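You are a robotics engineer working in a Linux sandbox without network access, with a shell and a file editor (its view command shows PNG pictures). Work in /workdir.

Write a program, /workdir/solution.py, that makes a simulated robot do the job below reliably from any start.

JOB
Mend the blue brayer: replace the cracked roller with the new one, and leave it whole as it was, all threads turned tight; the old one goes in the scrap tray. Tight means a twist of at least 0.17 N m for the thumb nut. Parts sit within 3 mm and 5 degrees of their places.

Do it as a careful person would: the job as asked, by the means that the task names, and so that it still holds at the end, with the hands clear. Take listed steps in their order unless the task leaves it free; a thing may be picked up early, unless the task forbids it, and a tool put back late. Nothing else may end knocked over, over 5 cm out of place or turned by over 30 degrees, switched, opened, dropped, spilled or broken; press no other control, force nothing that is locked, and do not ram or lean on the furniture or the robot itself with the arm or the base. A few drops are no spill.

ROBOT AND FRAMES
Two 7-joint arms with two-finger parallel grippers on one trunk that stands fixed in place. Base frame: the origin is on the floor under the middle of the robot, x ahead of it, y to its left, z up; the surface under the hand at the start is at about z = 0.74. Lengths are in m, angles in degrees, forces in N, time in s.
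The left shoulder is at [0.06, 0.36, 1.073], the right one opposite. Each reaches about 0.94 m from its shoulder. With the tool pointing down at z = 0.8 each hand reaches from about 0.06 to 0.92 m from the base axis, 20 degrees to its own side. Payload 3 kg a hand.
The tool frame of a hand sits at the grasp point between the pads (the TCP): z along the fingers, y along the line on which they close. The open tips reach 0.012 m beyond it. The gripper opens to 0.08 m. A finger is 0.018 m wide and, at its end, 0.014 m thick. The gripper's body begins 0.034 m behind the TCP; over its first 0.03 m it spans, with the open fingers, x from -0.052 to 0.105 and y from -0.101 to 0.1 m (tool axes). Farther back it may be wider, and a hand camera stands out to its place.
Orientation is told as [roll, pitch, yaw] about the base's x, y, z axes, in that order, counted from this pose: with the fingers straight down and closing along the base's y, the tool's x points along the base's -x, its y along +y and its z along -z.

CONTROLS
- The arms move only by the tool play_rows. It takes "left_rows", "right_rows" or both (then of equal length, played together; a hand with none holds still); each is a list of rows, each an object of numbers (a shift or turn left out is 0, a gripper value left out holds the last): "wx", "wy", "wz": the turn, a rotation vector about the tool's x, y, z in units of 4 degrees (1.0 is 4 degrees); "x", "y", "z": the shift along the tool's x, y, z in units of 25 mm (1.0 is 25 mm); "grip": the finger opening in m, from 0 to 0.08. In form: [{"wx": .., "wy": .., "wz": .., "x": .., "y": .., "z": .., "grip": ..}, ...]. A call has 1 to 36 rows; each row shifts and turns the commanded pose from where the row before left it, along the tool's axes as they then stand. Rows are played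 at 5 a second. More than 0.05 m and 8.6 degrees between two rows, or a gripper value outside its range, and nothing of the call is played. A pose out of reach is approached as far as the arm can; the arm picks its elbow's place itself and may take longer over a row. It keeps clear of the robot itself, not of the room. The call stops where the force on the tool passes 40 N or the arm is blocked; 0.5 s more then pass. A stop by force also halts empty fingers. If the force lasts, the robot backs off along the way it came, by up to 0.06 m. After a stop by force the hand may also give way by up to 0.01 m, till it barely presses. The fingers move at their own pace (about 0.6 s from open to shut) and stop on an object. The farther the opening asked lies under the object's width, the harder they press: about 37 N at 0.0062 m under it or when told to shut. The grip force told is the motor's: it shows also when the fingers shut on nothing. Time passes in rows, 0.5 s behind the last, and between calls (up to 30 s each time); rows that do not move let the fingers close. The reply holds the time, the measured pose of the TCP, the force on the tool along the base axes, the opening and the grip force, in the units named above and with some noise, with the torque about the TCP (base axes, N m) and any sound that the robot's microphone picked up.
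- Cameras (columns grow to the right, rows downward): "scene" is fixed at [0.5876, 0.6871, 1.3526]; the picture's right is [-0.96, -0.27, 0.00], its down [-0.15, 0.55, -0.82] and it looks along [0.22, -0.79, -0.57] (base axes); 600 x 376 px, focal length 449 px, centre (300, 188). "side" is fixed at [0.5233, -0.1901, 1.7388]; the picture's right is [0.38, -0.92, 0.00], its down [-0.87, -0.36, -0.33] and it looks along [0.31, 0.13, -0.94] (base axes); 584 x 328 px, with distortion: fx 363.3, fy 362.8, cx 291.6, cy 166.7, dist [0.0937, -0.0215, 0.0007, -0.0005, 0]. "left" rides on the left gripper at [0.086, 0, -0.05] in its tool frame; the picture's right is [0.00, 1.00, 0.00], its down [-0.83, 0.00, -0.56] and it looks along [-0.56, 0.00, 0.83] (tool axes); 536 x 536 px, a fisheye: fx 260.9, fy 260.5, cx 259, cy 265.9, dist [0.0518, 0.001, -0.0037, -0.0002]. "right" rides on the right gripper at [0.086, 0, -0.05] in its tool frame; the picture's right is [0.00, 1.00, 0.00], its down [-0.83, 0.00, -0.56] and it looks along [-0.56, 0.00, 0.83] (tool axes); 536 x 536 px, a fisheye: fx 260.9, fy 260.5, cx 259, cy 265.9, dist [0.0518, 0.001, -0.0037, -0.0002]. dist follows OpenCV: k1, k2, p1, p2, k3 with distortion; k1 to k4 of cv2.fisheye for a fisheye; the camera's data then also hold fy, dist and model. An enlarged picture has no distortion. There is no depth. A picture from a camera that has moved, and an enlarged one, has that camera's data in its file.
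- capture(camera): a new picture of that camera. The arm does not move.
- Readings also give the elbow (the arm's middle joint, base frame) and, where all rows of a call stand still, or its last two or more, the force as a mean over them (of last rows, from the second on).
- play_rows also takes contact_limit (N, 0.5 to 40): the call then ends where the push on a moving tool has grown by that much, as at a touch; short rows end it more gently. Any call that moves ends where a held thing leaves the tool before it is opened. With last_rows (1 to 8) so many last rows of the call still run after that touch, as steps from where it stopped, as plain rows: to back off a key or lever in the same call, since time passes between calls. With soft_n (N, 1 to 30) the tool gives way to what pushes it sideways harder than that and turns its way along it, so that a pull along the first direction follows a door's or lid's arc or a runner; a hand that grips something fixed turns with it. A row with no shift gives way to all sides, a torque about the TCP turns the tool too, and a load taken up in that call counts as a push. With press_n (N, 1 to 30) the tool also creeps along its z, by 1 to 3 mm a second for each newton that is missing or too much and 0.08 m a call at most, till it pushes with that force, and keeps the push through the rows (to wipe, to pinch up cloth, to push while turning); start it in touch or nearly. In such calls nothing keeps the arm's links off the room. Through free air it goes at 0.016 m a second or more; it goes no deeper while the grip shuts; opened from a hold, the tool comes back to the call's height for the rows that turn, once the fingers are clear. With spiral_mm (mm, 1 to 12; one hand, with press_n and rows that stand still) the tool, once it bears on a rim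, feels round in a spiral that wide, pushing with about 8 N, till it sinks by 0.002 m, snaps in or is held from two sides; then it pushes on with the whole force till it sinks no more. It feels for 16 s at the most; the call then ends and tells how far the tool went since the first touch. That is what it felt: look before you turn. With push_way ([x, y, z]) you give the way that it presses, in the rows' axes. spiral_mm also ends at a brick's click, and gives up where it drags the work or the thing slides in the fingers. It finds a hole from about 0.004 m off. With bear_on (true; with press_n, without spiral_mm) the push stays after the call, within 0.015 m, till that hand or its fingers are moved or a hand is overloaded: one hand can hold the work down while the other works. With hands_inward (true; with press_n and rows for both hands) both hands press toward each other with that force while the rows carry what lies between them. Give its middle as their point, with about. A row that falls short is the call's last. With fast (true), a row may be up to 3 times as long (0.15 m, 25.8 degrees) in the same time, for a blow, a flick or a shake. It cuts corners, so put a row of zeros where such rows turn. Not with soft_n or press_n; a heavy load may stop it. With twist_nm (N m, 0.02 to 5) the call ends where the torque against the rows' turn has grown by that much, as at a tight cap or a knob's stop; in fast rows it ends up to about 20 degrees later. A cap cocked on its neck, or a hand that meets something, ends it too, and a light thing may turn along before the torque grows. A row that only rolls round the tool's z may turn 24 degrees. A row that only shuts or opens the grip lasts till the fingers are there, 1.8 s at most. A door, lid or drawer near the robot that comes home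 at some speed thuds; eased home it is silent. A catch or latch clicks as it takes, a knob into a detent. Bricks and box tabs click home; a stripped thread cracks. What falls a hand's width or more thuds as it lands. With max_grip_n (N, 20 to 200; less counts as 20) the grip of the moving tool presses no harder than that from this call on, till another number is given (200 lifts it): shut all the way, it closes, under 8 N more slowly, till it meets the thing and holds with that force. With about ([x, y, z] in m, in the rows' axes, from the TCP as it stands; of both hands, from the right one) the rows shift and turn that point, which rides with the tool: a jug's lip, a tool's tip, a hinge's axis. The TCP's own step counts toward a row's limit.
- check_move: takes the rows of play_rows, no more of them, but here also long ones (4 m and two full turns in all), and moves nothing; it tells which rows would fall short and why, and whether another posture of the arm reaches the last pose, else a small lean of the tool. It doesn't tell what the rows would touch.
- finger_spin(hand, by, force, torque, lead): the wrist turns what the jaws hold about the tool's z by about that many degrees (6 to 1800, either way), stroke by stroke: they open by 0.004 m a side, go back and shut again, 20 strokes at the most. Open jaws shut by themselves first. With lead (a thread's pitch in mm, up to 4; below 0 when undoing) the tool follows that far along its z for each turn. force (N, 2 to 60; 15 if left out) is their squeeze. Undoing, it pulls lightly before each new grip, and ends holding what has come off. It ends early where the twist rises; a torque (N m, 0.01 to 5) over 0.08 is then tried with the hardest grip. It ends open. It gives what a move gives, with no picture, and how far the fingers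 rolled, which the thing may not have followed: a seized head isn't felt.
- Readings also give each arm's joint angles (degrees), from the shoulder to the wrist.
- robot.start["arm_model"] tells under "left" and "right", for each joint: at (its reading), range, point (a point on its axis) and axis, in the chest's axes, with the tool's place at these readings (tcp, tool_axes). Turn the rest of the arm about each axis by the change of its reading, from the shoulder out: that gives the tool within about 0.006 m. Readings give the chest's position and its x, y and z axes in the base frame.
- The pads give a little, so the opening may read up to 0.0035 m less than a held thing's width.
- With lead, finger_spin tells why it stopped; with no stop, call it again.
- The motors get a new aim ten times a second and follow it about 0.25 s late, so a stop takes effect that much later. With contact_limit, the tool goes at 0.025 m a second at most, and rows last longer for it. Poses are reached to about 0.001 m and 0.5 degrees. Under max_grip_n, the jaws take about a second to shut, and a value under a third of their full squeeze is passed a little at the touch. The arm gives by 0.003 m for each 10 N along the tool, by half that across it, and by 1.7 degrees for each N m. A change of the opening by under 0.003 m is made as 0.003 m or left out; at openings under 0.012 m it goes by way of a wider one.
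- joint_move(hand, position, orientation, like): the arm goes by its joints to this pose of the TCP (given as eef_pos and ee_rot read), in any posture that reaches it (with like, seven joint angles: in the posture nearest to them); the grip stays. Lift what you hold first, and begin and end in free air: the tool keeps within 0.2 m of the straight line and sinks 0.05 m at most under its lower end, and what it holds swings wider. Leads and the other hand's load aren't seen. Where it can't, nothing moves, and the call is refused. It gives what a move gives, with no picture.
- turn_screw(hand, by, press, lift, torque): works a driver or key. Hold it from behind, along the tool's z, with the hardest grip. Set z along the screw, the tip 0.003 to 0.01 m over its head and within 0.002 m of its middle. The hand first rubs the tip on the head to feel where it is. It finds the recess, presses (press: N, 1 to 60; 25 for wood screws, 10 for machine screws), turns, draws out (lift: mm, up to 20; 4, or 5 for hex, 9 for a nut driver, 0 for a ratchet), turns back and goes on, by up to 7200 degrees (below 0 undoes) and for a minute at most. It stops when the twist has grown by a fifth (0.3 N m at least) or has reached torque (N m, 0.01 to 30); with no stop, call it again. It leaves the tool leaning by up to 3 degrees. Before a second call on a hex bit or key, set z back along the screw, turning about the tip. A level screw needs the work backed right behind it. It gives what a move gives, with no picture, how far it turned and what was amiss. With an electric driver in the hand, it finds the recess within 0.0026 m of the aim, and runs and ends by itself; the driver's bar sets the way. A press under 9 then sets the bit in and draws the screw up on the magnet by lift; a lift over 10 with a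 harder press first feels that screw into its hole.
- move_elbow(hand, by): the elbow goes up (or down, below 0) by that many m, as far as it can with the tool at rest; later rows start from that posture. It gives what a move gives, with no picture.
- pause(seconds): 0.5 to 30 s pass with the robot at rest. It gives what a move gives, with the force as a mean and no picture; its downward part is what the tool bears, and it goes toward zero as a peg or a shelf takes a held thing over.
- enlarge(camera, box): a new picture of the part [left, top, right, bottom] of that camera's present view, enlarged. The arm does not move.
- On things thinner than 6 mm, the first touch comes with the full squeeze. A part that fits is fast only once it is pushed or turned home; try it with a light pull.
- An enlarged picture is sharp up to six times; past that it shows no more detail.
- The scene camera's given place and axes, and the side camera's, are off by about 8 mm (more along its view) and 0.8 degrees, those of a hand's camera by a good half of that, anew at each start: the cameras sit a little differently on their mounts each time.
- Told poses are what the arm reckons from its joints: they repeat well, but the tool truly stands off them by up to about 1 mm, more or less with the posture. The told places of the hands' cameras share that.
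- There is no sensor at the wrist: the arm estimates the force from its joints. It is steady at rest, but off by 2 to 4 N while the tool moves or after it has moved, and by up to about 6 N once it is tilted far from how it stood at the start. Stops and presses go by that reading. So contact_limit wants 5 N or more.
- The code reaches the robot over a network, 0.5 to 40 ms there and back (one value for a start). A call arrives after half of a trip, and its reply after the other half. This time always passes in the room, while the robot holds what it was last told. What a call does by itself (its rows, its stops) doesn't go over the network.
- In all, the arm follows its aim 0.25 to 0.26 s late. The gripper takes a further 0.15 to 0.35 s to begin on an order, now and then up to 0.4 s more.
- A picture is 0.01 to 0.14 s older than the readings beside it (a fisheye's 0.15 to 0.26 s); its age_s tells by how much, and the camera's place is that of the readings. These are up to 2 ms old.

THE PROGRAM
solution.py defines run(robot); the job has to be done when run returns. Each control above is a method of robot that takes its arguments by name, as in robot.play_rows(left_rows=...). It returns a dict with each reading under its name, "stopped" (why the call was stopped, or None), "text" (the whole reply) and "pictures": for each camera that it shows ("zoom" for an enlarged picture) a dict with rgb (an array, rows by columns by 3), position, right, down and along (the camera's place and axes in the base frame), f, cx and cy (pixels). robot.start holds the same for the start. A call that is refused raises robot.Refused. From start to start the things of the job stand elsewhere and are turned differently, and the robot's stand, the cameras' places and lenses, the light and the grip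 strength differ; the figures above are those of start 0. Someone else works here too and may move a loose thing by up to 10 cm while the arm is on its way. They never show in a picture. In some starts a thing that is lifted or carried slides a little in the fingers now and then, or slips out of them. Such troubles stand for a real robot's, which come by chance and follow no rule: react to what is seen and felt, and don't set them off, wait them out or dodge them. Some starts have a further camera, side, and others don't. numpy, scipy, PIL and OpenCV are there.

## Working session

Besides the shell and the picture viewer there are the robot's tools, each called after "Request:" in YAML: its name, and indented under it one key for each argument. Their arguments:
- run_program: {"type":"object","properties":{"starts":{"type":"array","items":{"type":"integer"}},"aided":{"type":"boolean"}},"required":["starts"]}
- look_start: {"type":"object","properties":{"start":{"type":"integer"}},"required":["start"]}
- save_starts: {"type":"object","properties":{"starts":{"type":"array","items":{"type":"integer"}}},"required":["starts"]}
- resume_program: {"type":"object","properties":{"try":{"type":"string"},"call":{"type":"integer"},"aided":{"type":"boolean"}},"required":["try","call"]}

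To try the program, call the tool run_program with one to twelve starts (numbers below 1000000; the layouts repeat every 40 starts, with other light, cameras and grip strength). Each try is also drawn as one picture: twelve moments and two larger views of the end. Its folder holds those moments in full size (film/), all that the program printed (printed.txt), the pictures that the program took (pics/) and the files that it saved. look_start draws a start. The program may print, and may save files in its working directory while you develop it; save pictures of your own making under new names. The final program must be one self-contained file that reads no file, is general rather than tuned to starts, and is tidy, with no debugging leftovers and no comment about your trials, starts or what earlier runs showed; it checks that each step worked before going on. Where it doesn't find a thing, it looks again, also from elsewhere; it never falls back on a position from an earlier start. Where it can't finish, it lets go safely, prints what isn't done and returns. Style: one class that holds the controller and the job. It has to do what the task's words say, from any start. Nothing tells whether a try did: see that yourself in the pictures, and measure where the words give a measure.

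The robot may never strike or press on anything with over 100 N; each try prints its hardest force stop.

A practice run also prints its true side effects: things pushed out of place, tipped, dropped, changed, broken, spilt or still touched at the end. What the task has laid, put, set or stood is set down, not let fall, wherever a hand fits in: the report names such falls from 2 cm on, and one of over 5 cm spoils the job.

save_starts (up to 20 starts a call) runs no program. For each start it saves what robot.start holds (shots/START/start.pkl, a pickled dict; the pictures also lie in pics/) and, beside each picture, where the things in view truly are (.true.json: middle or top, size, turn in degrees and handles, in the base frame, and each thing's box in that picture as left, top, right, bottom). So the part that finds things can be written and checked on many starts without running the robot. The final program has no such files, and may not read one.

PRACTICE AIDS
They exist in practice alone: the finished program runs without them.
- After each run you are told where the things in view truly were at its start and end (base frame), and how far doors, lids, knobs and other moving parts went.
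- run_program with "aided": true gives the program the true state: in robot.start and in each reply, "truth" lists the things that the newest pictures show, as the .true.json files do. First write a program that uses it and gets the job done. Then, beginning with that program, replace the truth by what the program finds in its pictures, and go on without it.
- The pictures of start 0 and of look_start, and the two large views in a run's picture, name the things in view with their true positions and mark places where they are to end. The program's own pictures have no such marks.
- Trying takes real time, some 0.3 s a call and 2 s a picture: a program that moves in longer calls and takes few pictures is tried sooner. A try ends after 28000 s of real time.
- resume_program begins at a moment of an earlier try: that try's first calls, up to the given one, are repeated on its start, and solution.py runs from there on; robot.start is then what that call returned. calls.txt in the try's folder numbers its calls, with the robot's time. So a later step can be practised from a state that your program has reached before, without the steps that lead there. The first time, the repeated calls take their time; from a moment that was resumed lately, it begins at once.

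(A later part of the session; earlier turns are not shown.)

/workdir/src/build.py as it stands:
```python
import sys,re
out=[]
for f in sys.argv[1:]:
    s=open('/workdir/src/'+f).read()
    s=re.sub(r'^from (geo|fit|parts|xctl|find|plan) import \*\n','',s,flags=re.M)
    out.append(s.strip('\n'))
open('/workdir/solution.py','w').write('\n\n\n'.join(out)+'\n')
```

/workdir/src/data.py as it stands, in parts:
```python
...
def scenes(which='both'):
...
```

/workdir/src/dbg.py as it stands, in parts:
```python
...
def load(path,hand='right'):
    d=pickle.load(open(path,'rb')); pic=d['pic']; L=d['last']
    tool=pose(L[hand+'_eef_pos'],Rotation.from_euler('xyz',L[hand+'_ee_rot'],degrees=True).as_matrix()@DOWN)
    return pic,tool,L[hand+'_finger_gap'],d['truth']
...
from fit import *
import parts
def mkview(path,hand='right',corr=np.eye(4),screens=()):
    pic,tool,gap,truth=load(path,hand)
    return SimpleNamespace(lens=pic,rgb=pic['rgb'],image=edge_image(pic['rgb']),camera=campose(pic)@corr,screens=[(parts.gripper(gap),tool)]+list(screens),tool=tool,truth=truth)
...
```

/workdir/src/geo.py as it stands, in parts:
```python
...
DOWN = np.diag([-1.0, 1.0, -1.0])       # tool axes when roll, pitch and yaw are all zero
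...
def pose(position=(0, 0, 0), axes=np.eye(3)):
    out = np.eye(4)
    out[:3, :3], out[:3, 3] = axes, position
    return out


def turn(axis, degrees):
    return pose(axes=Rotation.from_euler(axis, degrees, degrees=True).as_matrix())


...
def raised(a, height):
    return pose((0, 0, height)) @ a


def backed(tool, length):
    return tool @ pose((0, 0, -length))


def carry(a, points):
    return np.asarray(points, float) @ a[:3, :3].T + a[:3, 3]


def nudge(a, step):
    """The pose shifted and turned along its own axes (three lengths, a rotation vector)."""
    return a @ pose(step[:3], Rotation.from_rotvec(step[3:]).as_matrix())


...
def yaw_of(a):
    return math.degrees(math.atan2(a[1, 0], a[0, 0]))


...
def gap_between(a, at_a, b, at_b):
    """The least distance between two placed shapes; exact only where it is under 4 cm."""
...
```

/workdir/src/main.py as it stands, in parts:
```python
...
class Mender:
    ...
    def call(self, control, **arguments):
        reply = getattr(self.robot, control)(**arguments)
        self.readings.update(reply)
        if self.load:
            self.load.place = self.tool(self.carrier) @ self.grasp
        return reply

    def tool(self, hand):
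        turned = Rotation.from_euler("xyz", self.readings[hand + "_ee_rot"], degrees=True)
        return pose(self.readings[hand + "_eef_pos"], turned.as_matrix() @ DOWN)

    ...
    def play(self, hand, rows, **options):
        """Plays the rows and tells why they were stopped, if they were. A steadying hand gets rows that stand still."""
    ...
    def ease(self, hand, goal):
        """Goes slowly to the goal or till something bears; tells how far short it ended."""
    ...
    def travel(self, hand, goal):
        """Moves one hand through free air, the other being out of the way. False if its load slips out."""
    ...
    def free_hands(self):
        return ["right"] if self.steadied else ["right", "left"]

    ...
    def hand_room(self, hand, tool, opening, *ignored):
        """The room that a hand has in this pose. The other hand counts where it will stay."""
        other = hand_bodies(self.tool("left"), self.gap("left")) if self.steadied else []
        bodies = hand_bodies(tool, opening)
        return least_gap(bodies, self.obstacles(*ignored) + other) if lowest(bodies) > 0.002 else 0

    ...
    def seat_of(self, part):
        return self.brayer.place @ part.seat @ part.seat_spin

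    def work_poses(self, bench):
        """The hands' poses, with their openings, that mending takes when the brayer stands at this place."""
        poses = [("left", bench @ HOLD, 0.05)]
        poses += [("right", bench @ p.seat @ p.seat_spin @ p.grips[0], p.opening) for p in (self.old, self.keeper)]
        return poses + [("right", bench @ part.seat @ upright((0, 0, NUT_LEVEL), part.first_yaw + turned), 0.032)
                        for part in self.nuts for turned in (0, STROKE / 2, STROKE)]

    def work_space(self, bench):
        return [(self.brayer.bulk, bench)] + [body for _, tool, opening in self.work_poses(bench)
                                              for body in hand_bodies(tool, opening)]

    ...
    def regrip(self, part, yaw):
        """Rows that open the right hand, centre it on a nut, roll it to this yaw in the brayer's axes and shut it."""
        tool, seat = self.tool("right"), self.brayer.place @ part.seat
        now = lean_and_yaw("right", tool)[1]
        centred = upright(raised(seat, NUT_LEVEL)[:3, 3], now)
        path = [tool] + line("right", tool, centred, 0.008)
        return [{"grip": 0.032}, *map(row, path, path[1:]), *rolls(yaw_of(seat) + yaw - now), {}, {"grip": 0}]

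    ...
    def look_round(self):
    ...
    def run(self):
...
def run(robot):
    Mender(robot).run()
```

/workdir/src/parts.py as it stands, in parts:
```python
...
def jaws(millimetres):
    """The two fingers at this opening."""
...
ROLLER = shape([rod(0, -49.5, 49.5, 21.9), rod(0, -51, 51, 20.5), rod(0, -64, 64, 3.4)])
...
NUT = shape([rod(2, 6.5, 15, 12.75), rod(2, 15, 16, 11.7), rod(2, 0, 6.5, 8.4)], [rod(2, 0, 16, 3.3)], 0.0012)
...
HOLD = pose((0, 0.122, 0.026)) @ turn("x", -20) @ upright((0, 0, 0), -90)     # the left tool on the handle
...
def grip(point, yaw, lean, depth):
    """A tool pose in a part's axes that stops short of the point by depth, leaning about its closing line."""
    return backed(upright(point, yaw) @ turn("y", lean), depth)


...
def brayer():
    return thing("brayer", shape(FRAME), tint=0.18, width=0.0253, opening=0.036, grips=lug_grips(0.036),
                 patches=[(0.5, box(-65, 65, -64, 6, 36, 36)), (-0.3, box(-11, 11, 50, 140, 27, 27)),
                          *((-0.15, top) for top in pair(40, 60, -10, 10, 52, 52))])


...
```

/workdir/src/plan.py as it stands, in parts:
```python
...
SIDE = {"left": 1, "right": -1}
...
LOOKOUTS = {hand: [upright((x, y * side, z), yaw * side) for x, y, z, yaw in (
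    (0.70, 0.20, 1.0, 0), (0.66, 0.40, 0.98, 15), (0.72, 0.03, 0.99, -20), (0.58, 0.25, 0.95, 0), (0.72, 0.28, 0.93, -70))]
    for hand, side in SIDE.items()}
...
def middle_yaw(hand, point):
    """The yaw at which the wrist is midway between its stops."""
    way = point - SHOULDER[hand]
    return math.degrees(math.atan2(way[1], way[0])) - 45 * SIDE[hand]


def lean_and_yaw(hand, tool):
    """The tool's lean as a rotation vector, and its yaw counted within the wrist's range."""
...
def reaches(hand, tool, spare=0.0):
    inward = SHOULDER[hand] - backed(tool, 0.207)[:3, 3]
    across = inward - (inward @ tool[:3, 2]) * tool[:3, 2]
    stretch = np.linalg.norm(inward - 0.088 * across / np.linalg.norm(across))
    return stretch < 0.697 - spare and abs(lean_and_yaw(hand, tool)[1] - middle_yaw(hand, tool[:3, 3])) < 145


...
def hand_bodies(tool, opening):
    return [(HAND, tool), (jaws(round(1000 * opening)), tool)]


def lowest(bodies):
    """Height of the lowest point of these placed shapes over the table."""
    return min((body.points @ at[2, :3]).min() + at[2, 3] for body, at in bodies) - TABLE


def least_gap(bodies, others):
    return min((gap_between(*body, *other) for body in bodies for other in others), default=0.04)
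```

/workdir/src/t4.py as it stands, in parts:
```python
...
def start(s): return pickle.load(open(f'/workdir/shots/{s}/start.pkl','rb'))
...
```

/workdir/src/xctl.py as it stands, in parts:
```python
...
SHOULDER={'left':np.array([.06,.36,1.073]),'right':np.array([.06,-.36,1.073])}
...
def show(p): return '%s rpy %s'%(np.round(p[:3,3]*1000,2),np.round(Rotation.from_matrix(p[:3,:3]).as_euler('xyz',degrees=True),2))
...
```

```bash
cd /workdir/src; cat xctl.py x22.py x23.py; cat ../tools_list.py; ls ../runs | tail -20; ls ../runs/023_start40; cat ../runs/023_start40/printed.txt | head -30
```

```text
from fit import *
from parts import *
import pickle
SHOULDER={'left':np.array([.06,.36,1.073]),'right':np.array([.06,-.36,1.073])}
MOUNT=pose((0.086,0,-0.0512),np.array([[0,-0.8274,-0.5617],[1,0,0],[0,-0.5617,0.8274]]))
np.set_printoptions(suppress=True,precision=2,linewidth=200)
def show(p): return '%s rpy %s'%(np.round(p[:3,3]*1000,2),np.round(Rotation.from_matrix(p[:3,:3]).as_euler('xyz',degrees=True),2))
def upright(position,yaw): return pose(position)@turn('z',yaw)@pose(axes=DOWN)
def lean_and_yaw(hand,tool):
    up=-tool[:3,2]; axis=np.cross([0,0,1],up); s=np.linalg.norm(axis)
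    lean=axis*math.atan2(s,up[2])/max(s,1e-9)
    yaw=yaw_of(Rotation.from_rotvec(-lean).as_matrix()@tool[:3,:3]@DOWN)
    d=tool[:3,3]-SHOULDER[hand]; mid=math.degrees(math.atan2(d[1],d[0]))+(45 if hand=='right' else -45)
    return lean,mid+wrap(yaw-mid)
def line(hand,a,b,step=0.04,swing=8.0):
    (l0,y0),(l1,y1)=lean_and_yaw(hand,a),lean_and_yaw(hand,b)
    n=max(1,math.ceil(max(np.linalg.norm(b[:3,3]-a[:3,3])/step,(abs(y1-y0)+np.degrees(np.linalg.norm(l1-l0)))/swing)))
    return [pose(a[:3,3]+t*(b[:3,3]-a[:3,3]),Rotation.from_rotvec(l0+t*(l1-l0)).as_matrix())@upright((0,0,0),y0+t*(y1-y0)) for t in np.arange(1,n+1)/n]
def row(a,b):
    s=offset(a,b); return dict(zip(('x','y','z','wx','wy','wz'),map(float,np.r_[s[:3]/0.025,np.degrees(s[3:])/4])))
class X:
    def __init__(s,robot,holding=()):
        s.r=robot; s.last=robot.start; s.holding=set(holding); s.corr={'left':np.eye(4),'right':np.eye(4)}; s.lens={}; s.n=0
    def tool(s,h): return pose(s.last[h+'_eef_pos'],Rotation.from_euler('xyz',s.last[h+'_ee_rot'],degrees=True).as_matrix()@DOWN)
    def note(s,rep): s.last={**s.last,**rep}; return rep
    def play(s,h,rows,**kw):
        a={h+'_rows':rows}
        for o in s.holding-{h}: a[o+'_rows']=[{}]*len(rows)
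        rep=s.note(s.r.play_rows(**a,**kw))
        extra=[l for l in rep['text'].split('\n') if 'joints allow' not in l and l.split(':')[0].split('_')[0] not in('left','right','time','chest position','chest axes','left joints','right joints')]
        if rep['stopped'] or extra: print('   !',rep['stopped'],extra)
        return rep
    def move(s,h,*goals,step=0.04,swing=8.0,grip=None,**kw):
        path=[s.tool(h)]
        for g in goals: path+=line(h,path[-1],g,step,swing)
        rows=[row(a,b) for a,b in zip(path,path[1:])]
        if grip is not None: rows[0]['grip']=grip
        for i in range(0,len(rows),36):
            rep=s.play(h,rows[i:i+36],**kw)
            if rep['stopped']: break
        t=s.tool(h)
        print('move',h,t[:3,3]*1000,'err',(t[:3,3]-goals[-1][:3,3])*1000,np.degrees(offset(goals[-1],t)[3:]),'F',rep[h+'_contact_force'],'T',rep[h+'_ft_torque'],'gap',rep[h+'_finger_gap'],'t',rep['time_s'])
        return rep
    def grip(s,h,g,**kw):
        rep=s.play(h,[{'grip':g}],**kw); print('grip',g,'->',rep[h+'_finger_gap'],rep[h+'_gripper_force'],rep[h+'_contact_force']); return rep
    def look(s,h,points,name=None,screens=()):
        if h not in s.lens: s.lens[h]=s.note(s.r.capture(camera=h))['pictures'][h]
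        s.play(h,[{}])
        px=project(s.lens[h],carry(inverse(s.tool(h)@MOUNT),points)); mid=(px.min(0)+px.max(0))/2; half=min(max((px.max(0)-px.min(0)).max()/2+22,50),220)
        mid=np.clip(mid,half,535-half)
        rep=s.note(s.r.enlarge(camera=h,box=[int(v) for v in (*(mid-half),*(mid+half))])); pic=rep['pictures']['zoom']
        s.n+=1; name='%02d_%s'%(s.n,name)
        pickle.dump(dict(pic=pic,last={k:v for k,v in s.last.items() if k not in('pictures','arm_model')},truth=rep.get('truth')),open(name+'.pkl','wb'))
        return SimpleNamespace(name=name,lens=pic,rgb=pic['rgb'],image=edge_image(pic['rgb']),camera=pose(pic['position'],np.c_[pic['right'],pic['down'],pic['along']])@s.corr[h],
                               screens=[(gripper(s.last[h+'_finger_gap']),s.tool(h)),*screens],tool=s.tool(h))
    def draw(s,view,*items):
        im=cv2.resize(view.rgb[...,::-1],None,fx=2,fy=2,interpolation=cv2.INTER_CUBIC).copy()
        for part,place in items:
            p,t=in_sight(view,part,place)
            for q in project(view.lens,carry(inverse(view.camera)@place,p)): cv2.circle(im,tuple(np.round(((q+0.5)*2-0.5)*16).astype(int)),16,(0,0,255),-1,cv2.LINE_AA,4)
        cv2.imwrite(view.name+'.jpg',im)
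    def truth(s,*names):
        print('      truth',[(t['name'][:7],t['centre'],t['yaw'],t['tilt']) for t in s.last.get('truth',[]) if t['name'].startswith(names)])
    def over(s,h,P,yaw,dist=0.16):
        t=upright((0,0,0),yaw); cam=t@MOUNT; s.move(h,moved(t,np.array(P)-cam[:3,2]*dist-cam[:3,3]))
FLAT=[.003,.003,1e-5,1e-5,1e-5,.03]
def run(robot):
    s=X(robot,['left']); h='right'
    s.note(robot.pause(seconds=0.5))
    s.corr[h]=pose((.0009,.0015,-.00041),Rotation.from_euler('xyz',[.23,-.6,-.21],degrees=True).as_matrix())
    F=flat(.6236,-.1425,2.6); grasp=pose((-.0007,.0003,.0209),DOWN)
    held=s.tool(h)@grasp
    v=s.look(h,carry(F,[(-.07,-.05,.04),(-.02,.02,.07)]),'sunk')
    held,sc,_=fit([v],NUT,held,[.001,.001,.001,.01,.05,1e-5],.001); grasp=inverse(v.tool)@held
    v.screens.append((NUT.solids,held))
    F2,sc2,_=fit([v],CLOSED,F,[.002,.002,1e-5,1e-5,1e-5,.005],.002); s.draw(v,(CLOSED,F2))
    print('grasp',show(grasp),sc,'frame',show(F2),sc2,'rel',show(inverse(F2@NUT_SEATS[0])@held)); s.truth('thumb','bray')
    c=held[:3,3].copy(); z=s.tool(h)[2,3]
    def rep_(rep): 
        print('t',rep['time_s'],np.array(rep['right_eef_pos'])*1000,rep['right_ee_rot'][2],'F',rep['right_contact_force'],'Tz',rep['right_ft_torque'][2],'gap',rep['right_finger_gap'],[(t['centre'],t['yaw'],t['tilt']) for t in rep['truth'] if t['name']=='thumb nut' and t['centre'][2]>.77])
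    # first stroke, still gripping
    rep_(s.play(h,[row(s.tool(h),upright((c[0],c[1],z-.0007),92.6))]+[{'wz':85/16}]*4))
    for i in range(19):
        z=max(z-.00033,.8025)
        rows=[{'grip':.032},{'wz':-6},{'wz':-6},{'wz':-6},{'wz':-6},{'wz':-6},{},{'grip':0}]
        t=s.tool(h); rows.insert(1,row(t,upright((c[0],c[1],z),7.6)))
        if i<14: rep_(s.play(h,rows+[{'wz':6}]*5))
        else:
            s.play(h,rows); rep=s.play(h,[{'wz':2}]*15,twist_nm=.25); rep_(rep)
            if rep['stopped']: break
def run(robot):
    s=X(robot)
    goals={'left':upright((.70,.2,1.0),0),'right':upright((.70,-.2,1.0),0)}
    rows={}
    for h,g in goals.items():
        a=s.tool(h); st=offset(a,g); n=8
        path=[nudge(a,st*k/n) for k in range(n+1)]
        rows[h+'_rows']=[row(p,q) for p,q in zip(path,path[1:])]+[{}]
    s.note(robot.play_rows(**rows))
    def cap(h,name):
        rep=s.note(robot.capture(camera=h))
        pickle.dump(dict(pic=rep['pictures'][h],last={k:v for k,v in s.last.items() if k not in('pictures','arm_model')},truth=rep.get('truth')),open(name+'.pkl','wb'))
    for h in goals: cap(h,'survey_'+h)
    print(s.last['text'])
import json,pickle,glob
for s in range(40):
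    st=pickle.load(open(f'shots/{s}/start.pkl','rb'))
    th={}
    for f in glob.glob(f'shots/{s}/pics/*.true.json'):
        for t in json.load(open(f))['things']:
            th[t['name']]=t
    def g(n):
        t=th.get(n)
        if not t: return '-'
        return '%.3f %.3f %.3f y%4.0f t%d'%(*t['centre'],t['yaw'],t['tilt'])
    print(s,len(st['pictures']),'F',g('brayer frame'),'| N',g('new roller'),'| C',g('roller cradle'),'| T',g('scrap tray'), set(th)-{'brayer frame','new roller','roller cradle','scrap tray','scrap','thumb nut','keeper plate','cracked roller'} or '', th['brayer frame']['size'] if th['brayer frame']['size']!=[0.13,0.2,0.052] else '')
015_start6
016_start6
017_start6
018_start6
019_start6
020_start6
021_start6
022_start6
023_start40
023_start43
023_start47
023_start48
023_start53
023_start56
023_start60
023_start73
023_start74
023_start77
023_start78
023_start79
calls.txt
film
film.png
pics
printed.txt
solution.py
survey_left.pkl
survey_right.pkl
taken
```

```bash
cd /workdir/src
sed -i 's/(geo|fit|parts|xctl|find|plan)/(geo|fit|parts|xctl|find|plan|main)/' build.py
python3 - <<'E'
import re
s=open('dbg.py').read()
s=s.replace("import parts\n","import parts\nparts.gripper=lambda gap: parts.HAND_SOLIDS+parts.jaws(round(1000*gap)).solids\n")
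open('dbg.py','w').write(s)
E
cat > mock.py <<'E'
import sys,time,traceback,pickle
from main import *
import data
from dbg import show
class Refused(Exception): pass
class Fake:
    Refused=Refused
    def __init__(s,st):
        s.T={h:pose(st[h+'_eef_pos'],DOWN) for h in SIDE}; s.g={h:.08 for h in SIDE}; s.t=0; s.calls=0; s.m=None; s.worst={}
        s.start=s.read()
    def read(s,stopped=None):
        d={'stopped':stopped,'time_s':s.t}
        for h in SIDE:
            d[h+'_eef_pos']=s.T[h][:3,3].tolist(); d[h+'_ee_rot']=Rotation.from_matrix(s.T[h][:3,:3]@DOWN).as_euler('xyz',degrees=True).tolist(); d[h+'_finger_gap']=s.g[h]
            d[h+'_contact_force']=[0,0,0]; d[h+'_ft_torque']=[0,0,0]
        return d
    def pause(s,seconds): s.t+=seconds; s.calls+=1; return s.read()
    def play_rows(s,left_rows=None,right_rows=None,**o):
        s.calls+=1; stopped=None; m=s.m
        if left_rows and right_rows: assert len(left_rows)==len(right_rows)
        s.t+=.5+.2*len(left_rows or right_rows)
        for h,rows in (('left',left_rows),('right',right_rows)):
            if rows is not None: assert 1<=len(rows)<=36
            for r in rows or []:
                st=np.array([r.get(k,0) for k in ('x','y','z','wx','wy','wz')])*([.025]*3+[math.radians(4)]*3)
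                only=not np.any(st[:5])
                assert np.linalg.norm(st[:3])<=.05 and math.degrees(np.linalg.norm(st[3:]))<=(24.001 if only else 8.6),r
                s.T[h]=nudge(s.T[h],st)
                if not reaches(h,s.T[h],-.008) and np.any(st): s.worst['reach '+m.stage+h]=np.round(s.T[h][:3,3],3)
                if 'grip' in r:
                    s.t+=.6
                    if r['grip']==0:
                        cands=[(np.linalg.norm(s.T[h][:3,3]-carry(m.truth(i),p)),w,i) for i,p,w in [(m.brayer,HOLD[:3,3],.0273),(m.brayer,(0,-.004,.055),.0253)]+[(i,(0,0,0) if i.part is ROLLER else (0,0,.02),i.width) for i in m.parts]]
                        d,w,i=min(cands,key=lambda c:c[0]-(.01 if c[1]>.02 and c[1]<.028 else 0)); s.g[h]=w if d<.04 else 0; s.on=i
                    else: s.g[h]=r['grip']
                if h=='right' and only and st[5] and s.g[h]==.024 and s.on in m.nuts:
                    k=s.on.name; m.rise[k]=min(m.rise[k]-math.degrees(st[5])/360e3,.0063)
                    if m.rise[k]<0: m.rise[k]=0; stopped='twist'; break
            if 'spiral_mm' in o and h=='right': s.T[h]=raised(s.T[h],m.seat_of(m.load)[2,3]+(.006 if m.load.part is NUT else 0)-m.load.place[2,3])
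        return s.read(stopped)
class Mock(Mender):
    def __init__(s,robot,T):
        super().__init__(robot); robot.m=s; s.stage=''; s.events=[]
        s.T={'brayer':T['brayer'],'new roller':T['new'],'scrap tray':T['tray'],'roller cradle':T.get('cradle'),'instruction board':T['board']@turn('y',27) if 'board' in T else None}
        s.rise={n.name:0 for n in s.nuts}; s.table={'front':T['tray'][0,3]-.19,'right':-.6}
    def truth(s,i):
        if i is s.load: return i.place
        if i.mounted: return s.T['brayer']@i.seat
        return s.T.get(i.name)
    def mount(s,p,m):
        super().mount(p,m)
        if not m: s.T[p.name]=p.place
    def back_out(s,hand,opening):
        if s.load: s.T[s.load.name]=s.load.place; s.events.append('%s:%s(%.2f,%.2f,%d)'%(hand[0],s.load.name[:5],*s.load.place[:2,3],yaw_of(s.load.place)))
        super().back_out(hand,opening)
    def look(s,hand,points): s.call('pause',seconds=.5); return []
    def match(s,views,item,slack,pivot=None):
        if item is not s.load: item.place=s.truth(item)
        return True
    def survey(s,items,hands=None):
        s.travel((hands or s.free_hands())[0],LOOKOUTS[(hands or s.free_hands())[0]][0])
        for i in items: i.place=s.truth(i)
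    def calibrate(s,hand):
        s.lens[hand]=1; super().calibrate(hand); return True
    def nut_rise(s,part): s.play("right", s.regrip(part, 90)[:-1]); return s.rise[part.name]
    def lift_off(s,part):
        super().lift_off(part); s.load=part; s.ease('right',raised(s.tool('right'),.008)); return True
for n in ('look_round','steady_brayer','take_apart','put_together','release_brayer','scrap_old_roller','put_brayer_back','withdraw'):
    def w(s,n=n): s.stage=n; t=time.process_time(); getattr(Mender,n)(s); s.cpu=getattr(s,'cpu',[])+[round(time.process_time()-t,1)]
    setattr(Mock,n,w)
def layouts():
    try: return pickle.load(open('layouts.pkl','rb'))
    except OSError:
        L={n:T for n,V,T in data.scenes('start')}; pickle.dump(L,open('layouts.pkl','wb')); return L
if __name__=='__main__':
    L=layouts()
    for n in map(int,sys.argv[1:]):
        T=L[n]
        if not {'brayer','new','tray'}<=set(T): print(n,'incomplete',list(T)); continue
        st=pickle.load(open(f'/workdir/shots/{n}/start.pkl','rb'))
        r=Fake(st); m=Mock(r,T); print('==',n,'B(%.2f,%.2f,%d)'%(*T['brayer'][:2,3],yaw_of(T['brayer'])),'N(%.2f,%.2f,%d)'%(*T['new'][:2,3],yaw_of(T['new'])),'front %.2f'%m.table['front'],end=' ')
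        try: m.run()
        except Exception: traceback.print_exc()
        print('   ',' '.join(m.events),'| t %.0f calls %d cpu'%(r.t,r.calls),m.cpu,r.worst,flush=True)
E
export OMP_NUM_THREADS=1 OPENBLAS_NUM_THREADS=1; timeout 550 python3 mock.py 6 0 1
```

```text
== 6 B(0.62,-0.15,1) N(0.78,-0.20,-131) front 0.52 Traceback (most recent call last):
  File "/workdir/src/mock.py", line 82, in <module>
    try: m.run()
         ~~~~~^^
  File "/workdir/src/main.py", line 685, in run
    steps[0][0]()
    ~~~~~~~~~~~^^
  File "/workdir/src/mock.py", line 69, in w
    def w(s,n=n): s.stage=n; t=time.process_time(); getattr(Mender,n)(s); s.cpu=getattr(s,'cpu',[])+[round(time.process_time()-t,1)]
                                                    ~~~~~~~~~~~~~~~~~^^^
  File "/workdir/src/main.py", line 613, in look_round
    self.survey([self.board, self.brayer])
    ~~~~~~~~~~~^^^^^^^^^^^^^^^^^^^^^^^^^^^
  File "/workdir/src/mock.py", line 61, in survey
    s.travel((hands or s.free_hands())[0],LOOKOUTS[(hands or s.free_hands())[0]][0])
    ~~~~~~~~^^^^^^^^^^^^^^^^^^^^^^^^^^^^^^^^^^^^^^^^^^^^^^^^^^^^^^^^^^^^^^^^^^^^^^^^
  File "/workdir/src/main.py", line 102, in travel
    self.travel(other, REST[other])
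    ~~~~~~~~~~~^^^^^^^^^^^^^^^^^^^^
  File "/workdir/src/main.py", line 106, in travel
    stopped = self.glide(hand, self.route(hand, goal), 0.025 if self.load else 0.048)
                               ~~~~~~~~~~^^^^^^^^^^^^
  File "/workdir/src/main.py", line 81, in route
    others = self.obstacles(self.load) + hand_bodies(self.tool(OTHER[hand]), self.gap(OTHER[hand]))
                                         ~~~~~~~~~~~^^^^^^^^^^^^^^^^^^^^^^^^^^^^^^^^^^^^^^^^^^^^^^^
  File "/workdir/src/plan.py", line 64, in hand_bodies
    return [(HAND, tool), (jaws(round(1000 * opening)), tool)]
             ^^^^
NameError: name 'HAND' is not defined
Traceback (most recent call last):
  File "/workdir/src/mock.py", line 84, in <module>
    print('   ',' '.join(m.events),'| t %.0f calls %d cpu'%(r.t,r.calls),m.cpu,r.worst,flush=True)
                                                                         ^^^^^
AttributeError: 'Mock' object has no attribute 'cpu'
```

```bash
cd /workdir/src; sed -i '1s/.*/from parts import */' plan.py
export OMP_NUM_THREADS=1 OPENBLAS_NUM_THREADS=1; timeout 550 python3 mock.py 6 0 1
```

```text
== 6 B(0.62,-0.15,1) N(0.78,-0.20,-131) front 0.52 Stopped: the near thumb nut does not get tight. Not done: fit the new roller and tighten the nuts; let go of the brayer; put the cracked roller in the scrap tray; put the brayer back.
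    l:braye(0.62,-0.15,-8) r:near (0.57,-0.25,51) r:far t(0.73,-0.15,51) r:keepe(0.62,-0.45,-8) r:crack(0.84,-0.28,81) r:new r(0.61,-0.19,-8) r:keepe(0.62,-0.15,-8) | t 690 calls 284 cpu [0.1, 0.7, 1.5, 0.0, 0.0] {}
== 0 B(0.78,-0.12,-17) N(0.94,-0.28,-37) front 0.62 Stopped: no hand can get at the new roller. Not done: hold the brayer; take the cracked roller out; fit the new roller and tighten the nuts; let go of the brayer; put the cracked roller in the scrap tray; put the brayer back.
     | t 47 calls 19 cpu [0.1, 0.0] {}
== 1 B(0.66,0.10,-29) N(0.69,-0.12,13) front 0.52 Stopped: the near thumb nut does not get tight. Not done: fit the new roller and tighten the nuts; let go of the brayer; put the cracked roller in the scrap tray; put the brayer back.
    r:braye(0.63,0.10,-8) r:near (0.57,0.00,52) r:far t(0.67,-0.01,81) r:keepe(0.63,-0.28,-8) r:crack(0.75,0.03,81) r:new r(0.62,0.06,-8) r:keepe(0.63,0.10,-8) | t 693 calls 285 cpu [0.1, 0.7, 1.2, 0.0, 0.0] {}
```

```bash
cd /workdir/src; cat > t11.py <<'E'
from mock import *
L=layouts()
def mk(n):
    st=pickle.load(open(f'/workdir/shots/{n}/start.pkl','rb')); r=Fake(st); m=Mock(r,L[n]); m.look_round(); return m
if __name__=='__main__':
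  m=mk(6); b=m.brayer.place
  print([(h,reaches(h,t,.008)) for h,t,_ in m.work_poses(b)])
  for it in m.things:
    if it.place is not None and it is not m.brayer: print(it.name,show(it.place),[round(1000*least_gap([w],[(it.bulk,it.place)])) for w in m.work_space(b)])
  m=mk(0)
  for it in m.things:
    if it.place is not None: print(it.name,show(it.place))
  it=m.new
  for g in it.grips:
    for sp in it.spins:
        t=it.place@sp@g
        if reaches('right',t): print(show(g),show(sp),reaches('right',backed(t,HOVER)),round(1000*gap_between(HAND,t,it.bulk,it.place)),round(1000*lowest(hand_bodies(t,it.opening))),round(1000*m.hand_room('right',t,it.opening,it)))
E
python3 t11.py
```

```text
[('left', True), ('right', True), ('right', True), ('right', True), ('right', True), ('right', True), ('right', True), ('right', True), ('right', True)]
scrap tray [710. 200. 740.] mm  rpy [0. 0. 3.] [40, 37, 40, 40, 40, 40, 40, 40, 40, 40, 40, 40, 40, 40, 40, 40, 40, 40, 40]
new roller [ 775. -205.  762.] mm  rpy [   0.    0. -131.] [40, 40, 40, 40, 40, 40, 40, 40, 40, 40, 40, 40, 40, 40, 40, 40, 40, 40, 40]
roller cradle [ 710. -340.  740.] mm  rpy [0. 0. 0.] [40, 40, 40, 2, 25, 40, 40, 40, 40, 40, 40, 40, 40, 40, 40, 40, 40, 40, 40]
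scrap tray [810. 200. 740.] mm  rpy [0. 0. 3.]
brayer [ 776.72 -117.16  740.  ] mm  rpy [  0.   0. -17.]
new roller [ 940. -281.  762.] mm  rpy [  0.   0. -37.]
roller cradle [ 810. -340.  740.] mm  rpy [0. 0. 0.]
[-37.55   0.     5.8 ] mm  rpy [180.  15. 180.] [0. 0. 0.] mm  rpy [36.  0.  0.] True 14 -11 0
[23.   0.   5.2] mm  rpy [180. -30. 180.] [0. 0. 0.] mm  rpy [-25.   0. 180.] True 5 -5 0
[23.   0.   5.2] mm  rpy [180. -30. 180.] [0. 0. 0.] mm  rpy [-36.   0. 180.] True 5 -17 0
[24.24  0.    4.24] mm  rpy [180. -45. 180.] [0. 0. 0.] mm  rpy [-25.   0. 180.] True 3 -8 0
[24.24  0.    4.24] mm  rpy [180. -45. 180.] [0. 0. 0.] mm  rpy [-36.   0. 180.] True 3 -25 0
```

View /workdir/start0/pics/000_scene.png

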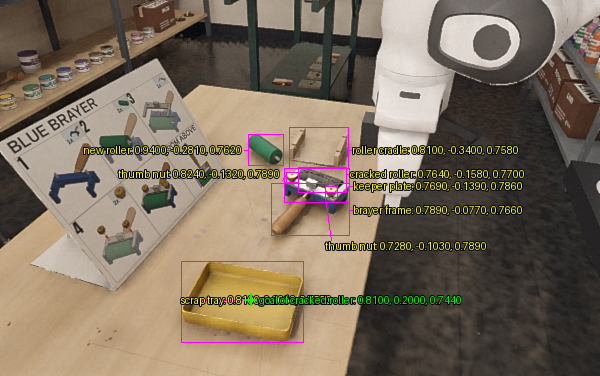

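```bash
cd /workdir/src; cat > t12.py <<'E'
from t11 import *
def stretch(hand,tool):
    inward = SHOULDER[hand] - backed(tool, 0.207)[:3, 3]
    across = inward - (inward @ tool[:3, 2]) * tool[:3, 2]
    return np.linalg.norm(inward - 0.088 * across / np.linalg.norm(across))
for n in range(40):
    T=L[n]
    if not {'brayer','new','tray'}<=set(T): print(n,'incomplete',list(T)); continue
    m=mk(n); it=m.new
    d=min(np.linalg.norm(it.place[:2,3]-SHOULDER[h][:2]) for h in SIDE)
    if d<.8: continue
    res=[]
    for hand in SIDE:
      for x in (0,-.02,-.036,-.044):
        for lean in (0,15,30,40,50):
          for roll in (0,-10,10,-18,18,-25,25,-30,30):
            for yaw in (0,180):
              for sg in (1,-1):
                t=it.place@turn('x',roll)@turn('z',yaw)@grip((x*sg,0,0),0,lean,.006)
                s=stretch(hand,t)
                if s<.72 and abs(lean_and_yaw(hand, t)[1] - middle_yaw(hand, t[:3, 3])) < 145:
                    room=min(gap_between(HAND,t,it.bulk,it.place),m.hand_room(hand,t,it.opening,it))
                    if room>.0015: res.append((round(s,3),hand,x*sg,lean,roll,yaw,round(room*1000),round(1000*lowest(hand_bodies(t,it.opening)))))
    print(n,'d %.3f'%d,show(it.place),sorted(res)[:4])
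E
python3 t12.py
```

```text
0 d 0.884 [ 940. -281.  762.] mm  rpy [  0.   0. -37.] []
2 d 0.805 [820. -96. 762.] mm  rpy [  0.   0. 105.] [(np.float64(0.667), 'right', -0.044, 0, -18, 0, 17, 3), (np.float64(0.667), 'right', -0.036, 0, -18, 0, 17, 3), (np.float64(0.667), 'right', 0.036, 0, -18, 180, 17, 3), (np.float64(0.667), 'right', 0.044, 0, -18, 180, 17, 3)]
7 d 0.807 [ 861. -261.  767.] mm  rpy [ 0.  0. 61.] [(np.float64(0.68), 'right', 0.02, 0, -25, 0, 9, 3), (np.float64(0.687), 'right', -0.02, 0, -10, 0, 2, 13), (np.float64(0.69), 'right', 0.036, 0, -25, 0, 17, 3), (np.float64(0.693), 'right', 0.02, 0, -18, 0, 12, 8)]
11 d 0.824 [838.  90. 762.] mm  rpy [   0.    0. -111.] [(np.float64(0.687), 'left', -0.044, 0, 18, 180, 17, 3), (np.float64(0.687), 'left', -0.036, 0, 18, 180, 17, 3), (np.float64(0.687), 'left', -0.02, 0, 18, 180, 17, 3), (np.float64(0.687), 'left', 0.02, 0, 18, 0, 17, 3)]
18 d 0.867 [878. -74. 762.] mm  rpy [ 0.  0. 52.] [(np.float64(0.718), 'right', -0.044, 0, -18, 0, 11, 3)]
20 d 0.840 [ 899. -327.  770.] mm  rpy [  0.   0. -19.] [(np.float64(0.644), 'right', 0.036, 40, -10, 180, 3, 12), (np.float64(0.646), 'right', 0.02, 50, 0, 180, 2, 18), (np.float64(0.649), 'right', 0.036, 30, 0, 180, 2, 19), (np.float64(0.651), 'right', 0.02, 40, 0, 180, 3, 19)]
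23 d 0.833 [ 866. -151.  762.] mm  rpy [ 0.  0. 92.] [(np.float64(0.689), 'right', -0.044, 0, -18, 0, 17, 3), (np.float64(0.689), 'right', 0.044, 0, -18, 180, 17, 3), (np.float64(0.69), 'right', -0.036, 0, -18, 0, 17, 3), (np.float64(0.693), 'right', -0.02, 0, -18, 0, 17, 3)]
26 d 0.816 [ 862. -207.  762.] mm  rpy [  0.   0. -91.] [(np.float64(0.691), 'right', 0.044, 15, 10, 0, 3, 6), (np.float64(0.695), 'right', 0.036, 30, 10, 0, 7, 4), (np.float64(0.695), 'right', 0.044, 30, 10, 0, 13, 4), (np.float64(0.701), 'right', 0.036, 40, 10, 0, 12, 4)]
29 d 0.812 [825.  87. 762.] mm  rpy [  0.   0. -96.] [(np.float64(0.668), 'left', -0.044, 0, 18, 0, 15, 3), (np.float64(0.67), 'left', -0.036, 0, 18, 0, 14, 3), (np.float64(0.673), 'left', -0.02, 0, 18, 0, 12, 3), (np.float64(0.678), 'left', 0, 0, 18, 0, 10, 3)]
```

```bash
cd /workdir/src; cat > t13.py <<'E'
from t11 import *
def stretch(hand,tool):
    inward = SHOULDER[hand] - backed(tool, 0.207)[:3, 3]
    across = inward - (inward @ tool[:3, 2]) * tool[:3, 2]
    return np.linalg.norm(inward - 0.088 * across / np.linalg.norm(across))
for n in (0,18,23,26):
    m=mk(n); it=m.new
    for i in m.things:
        if i.place is not None: print('   ',i.name,show(i.place))
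    res=[]
    for hand in ['right']:
      for x in (-.02,-.036,-.044):
        for lean in (0,15,30,40,50):
          for roll in (0,-10,10,-18,18):
           for skew in (0,-15,15,-30,30):
            for yaw in (0,180):
              for sg in (1,-1):
                t=it.place@turn('x',roll)@turn('z',yaw)@grip((x*sg,0,0),skew,lean,.006)
                s=stretch(hand,t); op=min(.08,.044/math.cos(math.radians(skew))+.02*abs(math.tan(math.radians(skew)))+.012)
                if s<.71 and abs(lean_and_yaw(hand, t)[1] - middle_yaw(hand, t[:3, 3])) < 145 and lowest(hand_bodies(t,op))>.002:
                    room=min(gap_between(HAND,t,it.bulk,it.place),m.hand_room(hand,t,op,it))
                    res.append((round(float(s),3),x*sg,lean,roll,skew,yaw,round(room*1000),round(1000*lowest(hand_bodies(t,op)))))
    print(n,sorted(res)[:4]); print('  ok',[r for r in sorted(res) if r[-2]>1][:8])
E
python3 t13.py; cd ..; python3 -c "
import cv2,numpy as np
ims=[cv2.imread(f'shots/{n}/pics/000_scene.png') for n in (18,23,26,0)]
ims=[cv2.resize(i,(720,450)) for i in ims]
cv2.imwrite('view/far.png',np.vstack([np.hstack(ims[:2]),np.hstack(ims[2:])]))"
```

```text
    scrap tray [810. 200. 740.] mm  rpy [0. 0. 3.]
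    brayer [ 776.72 -117.16  740.  ] mm  rpy [  0.   0. -17.]
    new roller [ 940. -281.  762.] mm  rpy [  0.   0. -37.]
    roller cradle [ 810. -340.  740.] mm  rpy [0. 0. 0.]
0 [(0.676, 0.044, 40, 10, 30, 180, -8, 3), (0.676, 0.044, 50, 0, 30, 180, -7, 10), (0.676, 0.044, 50, 10, 15, 180, -8, 3), (0.678, 0.044, 50, 10, 30, 180, -10, 3)]
  ok [(0.684, 0.036, 50, -10, 30, 180, 2, 3), (0.686, 0.036, 40, 0, 30, 180, 2, 11), (0.689, 0.044, 40, -10, 30, 180, 5, 4), (0.695, 0.036, 40, -10, 30, 180, 9, 4), (0.697, 0.02, 40, 0, 30, 180, 2, 11), (0.698, 0.036, 30, 0, 30, 180, 7, 11), (0.703, 0.02, 40, 0, 15, 180, 2, 11), (0.703, 0.02, 50, -10, 15, 180, 2, 3)]
    scrap tray [810. 200. 740.] mm  rpy [0. 0. 3.]
    brayer [ 703.39 -187.77  740.  ] mm  rpy [0. 0. 6.]
    new roller [878. -74. 762.] mm  rpy [ 0.  0. 52.]
18 [(0.656, 0.044, 40, -10, -30, 180, 12, 3), (0.656, 0.044, 50, 0, -30, 180, 6, 10), (0.656, 0.044, 50, 10, -30, 180, 5, 3), (0.658, 0.044, 40, 0, -30, 180, 12, 11)]
  ok [(0.656, 0.044, 40, -10, -30, 180, 12, 3), (0.656, 0.044, 50, 0, -30, 180, 6, 10), (0.656, 0.044, 50, 10, -30, 180, 5, 3), (0.658, 0.044, 40, 0, -30, 180, 12, 11), (0.659, 0.044, 50, -10, -30, 180, 3, 3), (0.662, 0.036, 40, -10, -30, 180, 13, 3), (0.662, 0.036, 50, 0, -30, 180, 9, 10), (0.662, 0.044, 30, -10, -30, 180, 17, 4)]
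    scrap tray [710. 200. 740.] mm  rpy [0. 0. 3.]
    brayer [ 638.91 -143.4   740.  ] mm  rpy [  0.   0. -35.]
    new roller [ 866. -151.  762.] mm  rpy [ 0.  0. 92.]
    roller cradle [ 710. -340.  740.] mm  rpy [0. 0. 0.]
23 [(0.689, -0.044, 0, -18, 0, 0, 17, 3), (0.689, 0.044, 0, -18, 0, 180, 17, 3), (0.69, -0.036, 0, -18, 0, 0, 17, 3), (0.693, -0.02, 0, -18, 0, 0, 17, 3)]
  ok [(0.689, -0.044, 0, -18, 0, 0, 17, 3), (0.689, 0.044, 0, -18, 0, 180, 17, 3), (0.69, -0.036, 0, -18, 0, 0, 17, 3), (0.693, -0.02, 0, -18, 0, 0, 17, 3), (0.699, -0.044, 15, -10, 30, 0, 10, 5), (0.701, -0.036, 15, -10, 30, 0, 10, 5), (0.703, 0.02, 0, -18, 0, 0, 17, 3), (0.705, -0.02, 15, -10, 30, 0, 10, 5)]
    scrap tray [760. 150. 740.] mm  rpy [0. 0. 3.]
    brayer [ 732.67 -182.71  740.  ] mm  rpy [ 0.  0. 19.]
    new roller [ 862. -207.  762.] mm  rpy [  0.   0. -91.]
    roller cradle [ 760. -390.  740.] mm  rpy [0. 0. 0.]
26 [(0.674, -0.044, 0, 18, 0, 180, -15, 3), (0.674, 0.044, 0, 18, 0, 0, -15, 3), (0.675, -0.036, 0, 18, 0, 180, -21, 3), (0.675, 0.036, 0, 18, 0, 0, -21, 3)]
  ok [(0.683, -0.044, 15, 10, 30, 180, 8, 5), (0.685, -0.036, 15, 10, 30, 180, 9, 5), (0.691, 0.044, 15, 10, 0, 0, 3, 6), (0.694, -0.044, 15, 10, 15, 180, 2, 6), (0.695, -0.044, 0, 10, 15, 180, 13, 7), (0.695, -0.044, 0, 10, 30, 180, 17, 7), (0.695, 0.036, 30, 10, 0, 0, 7, 4), (0.695, 0.044, 0, 10, 15, 0, 13, 7)]
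```

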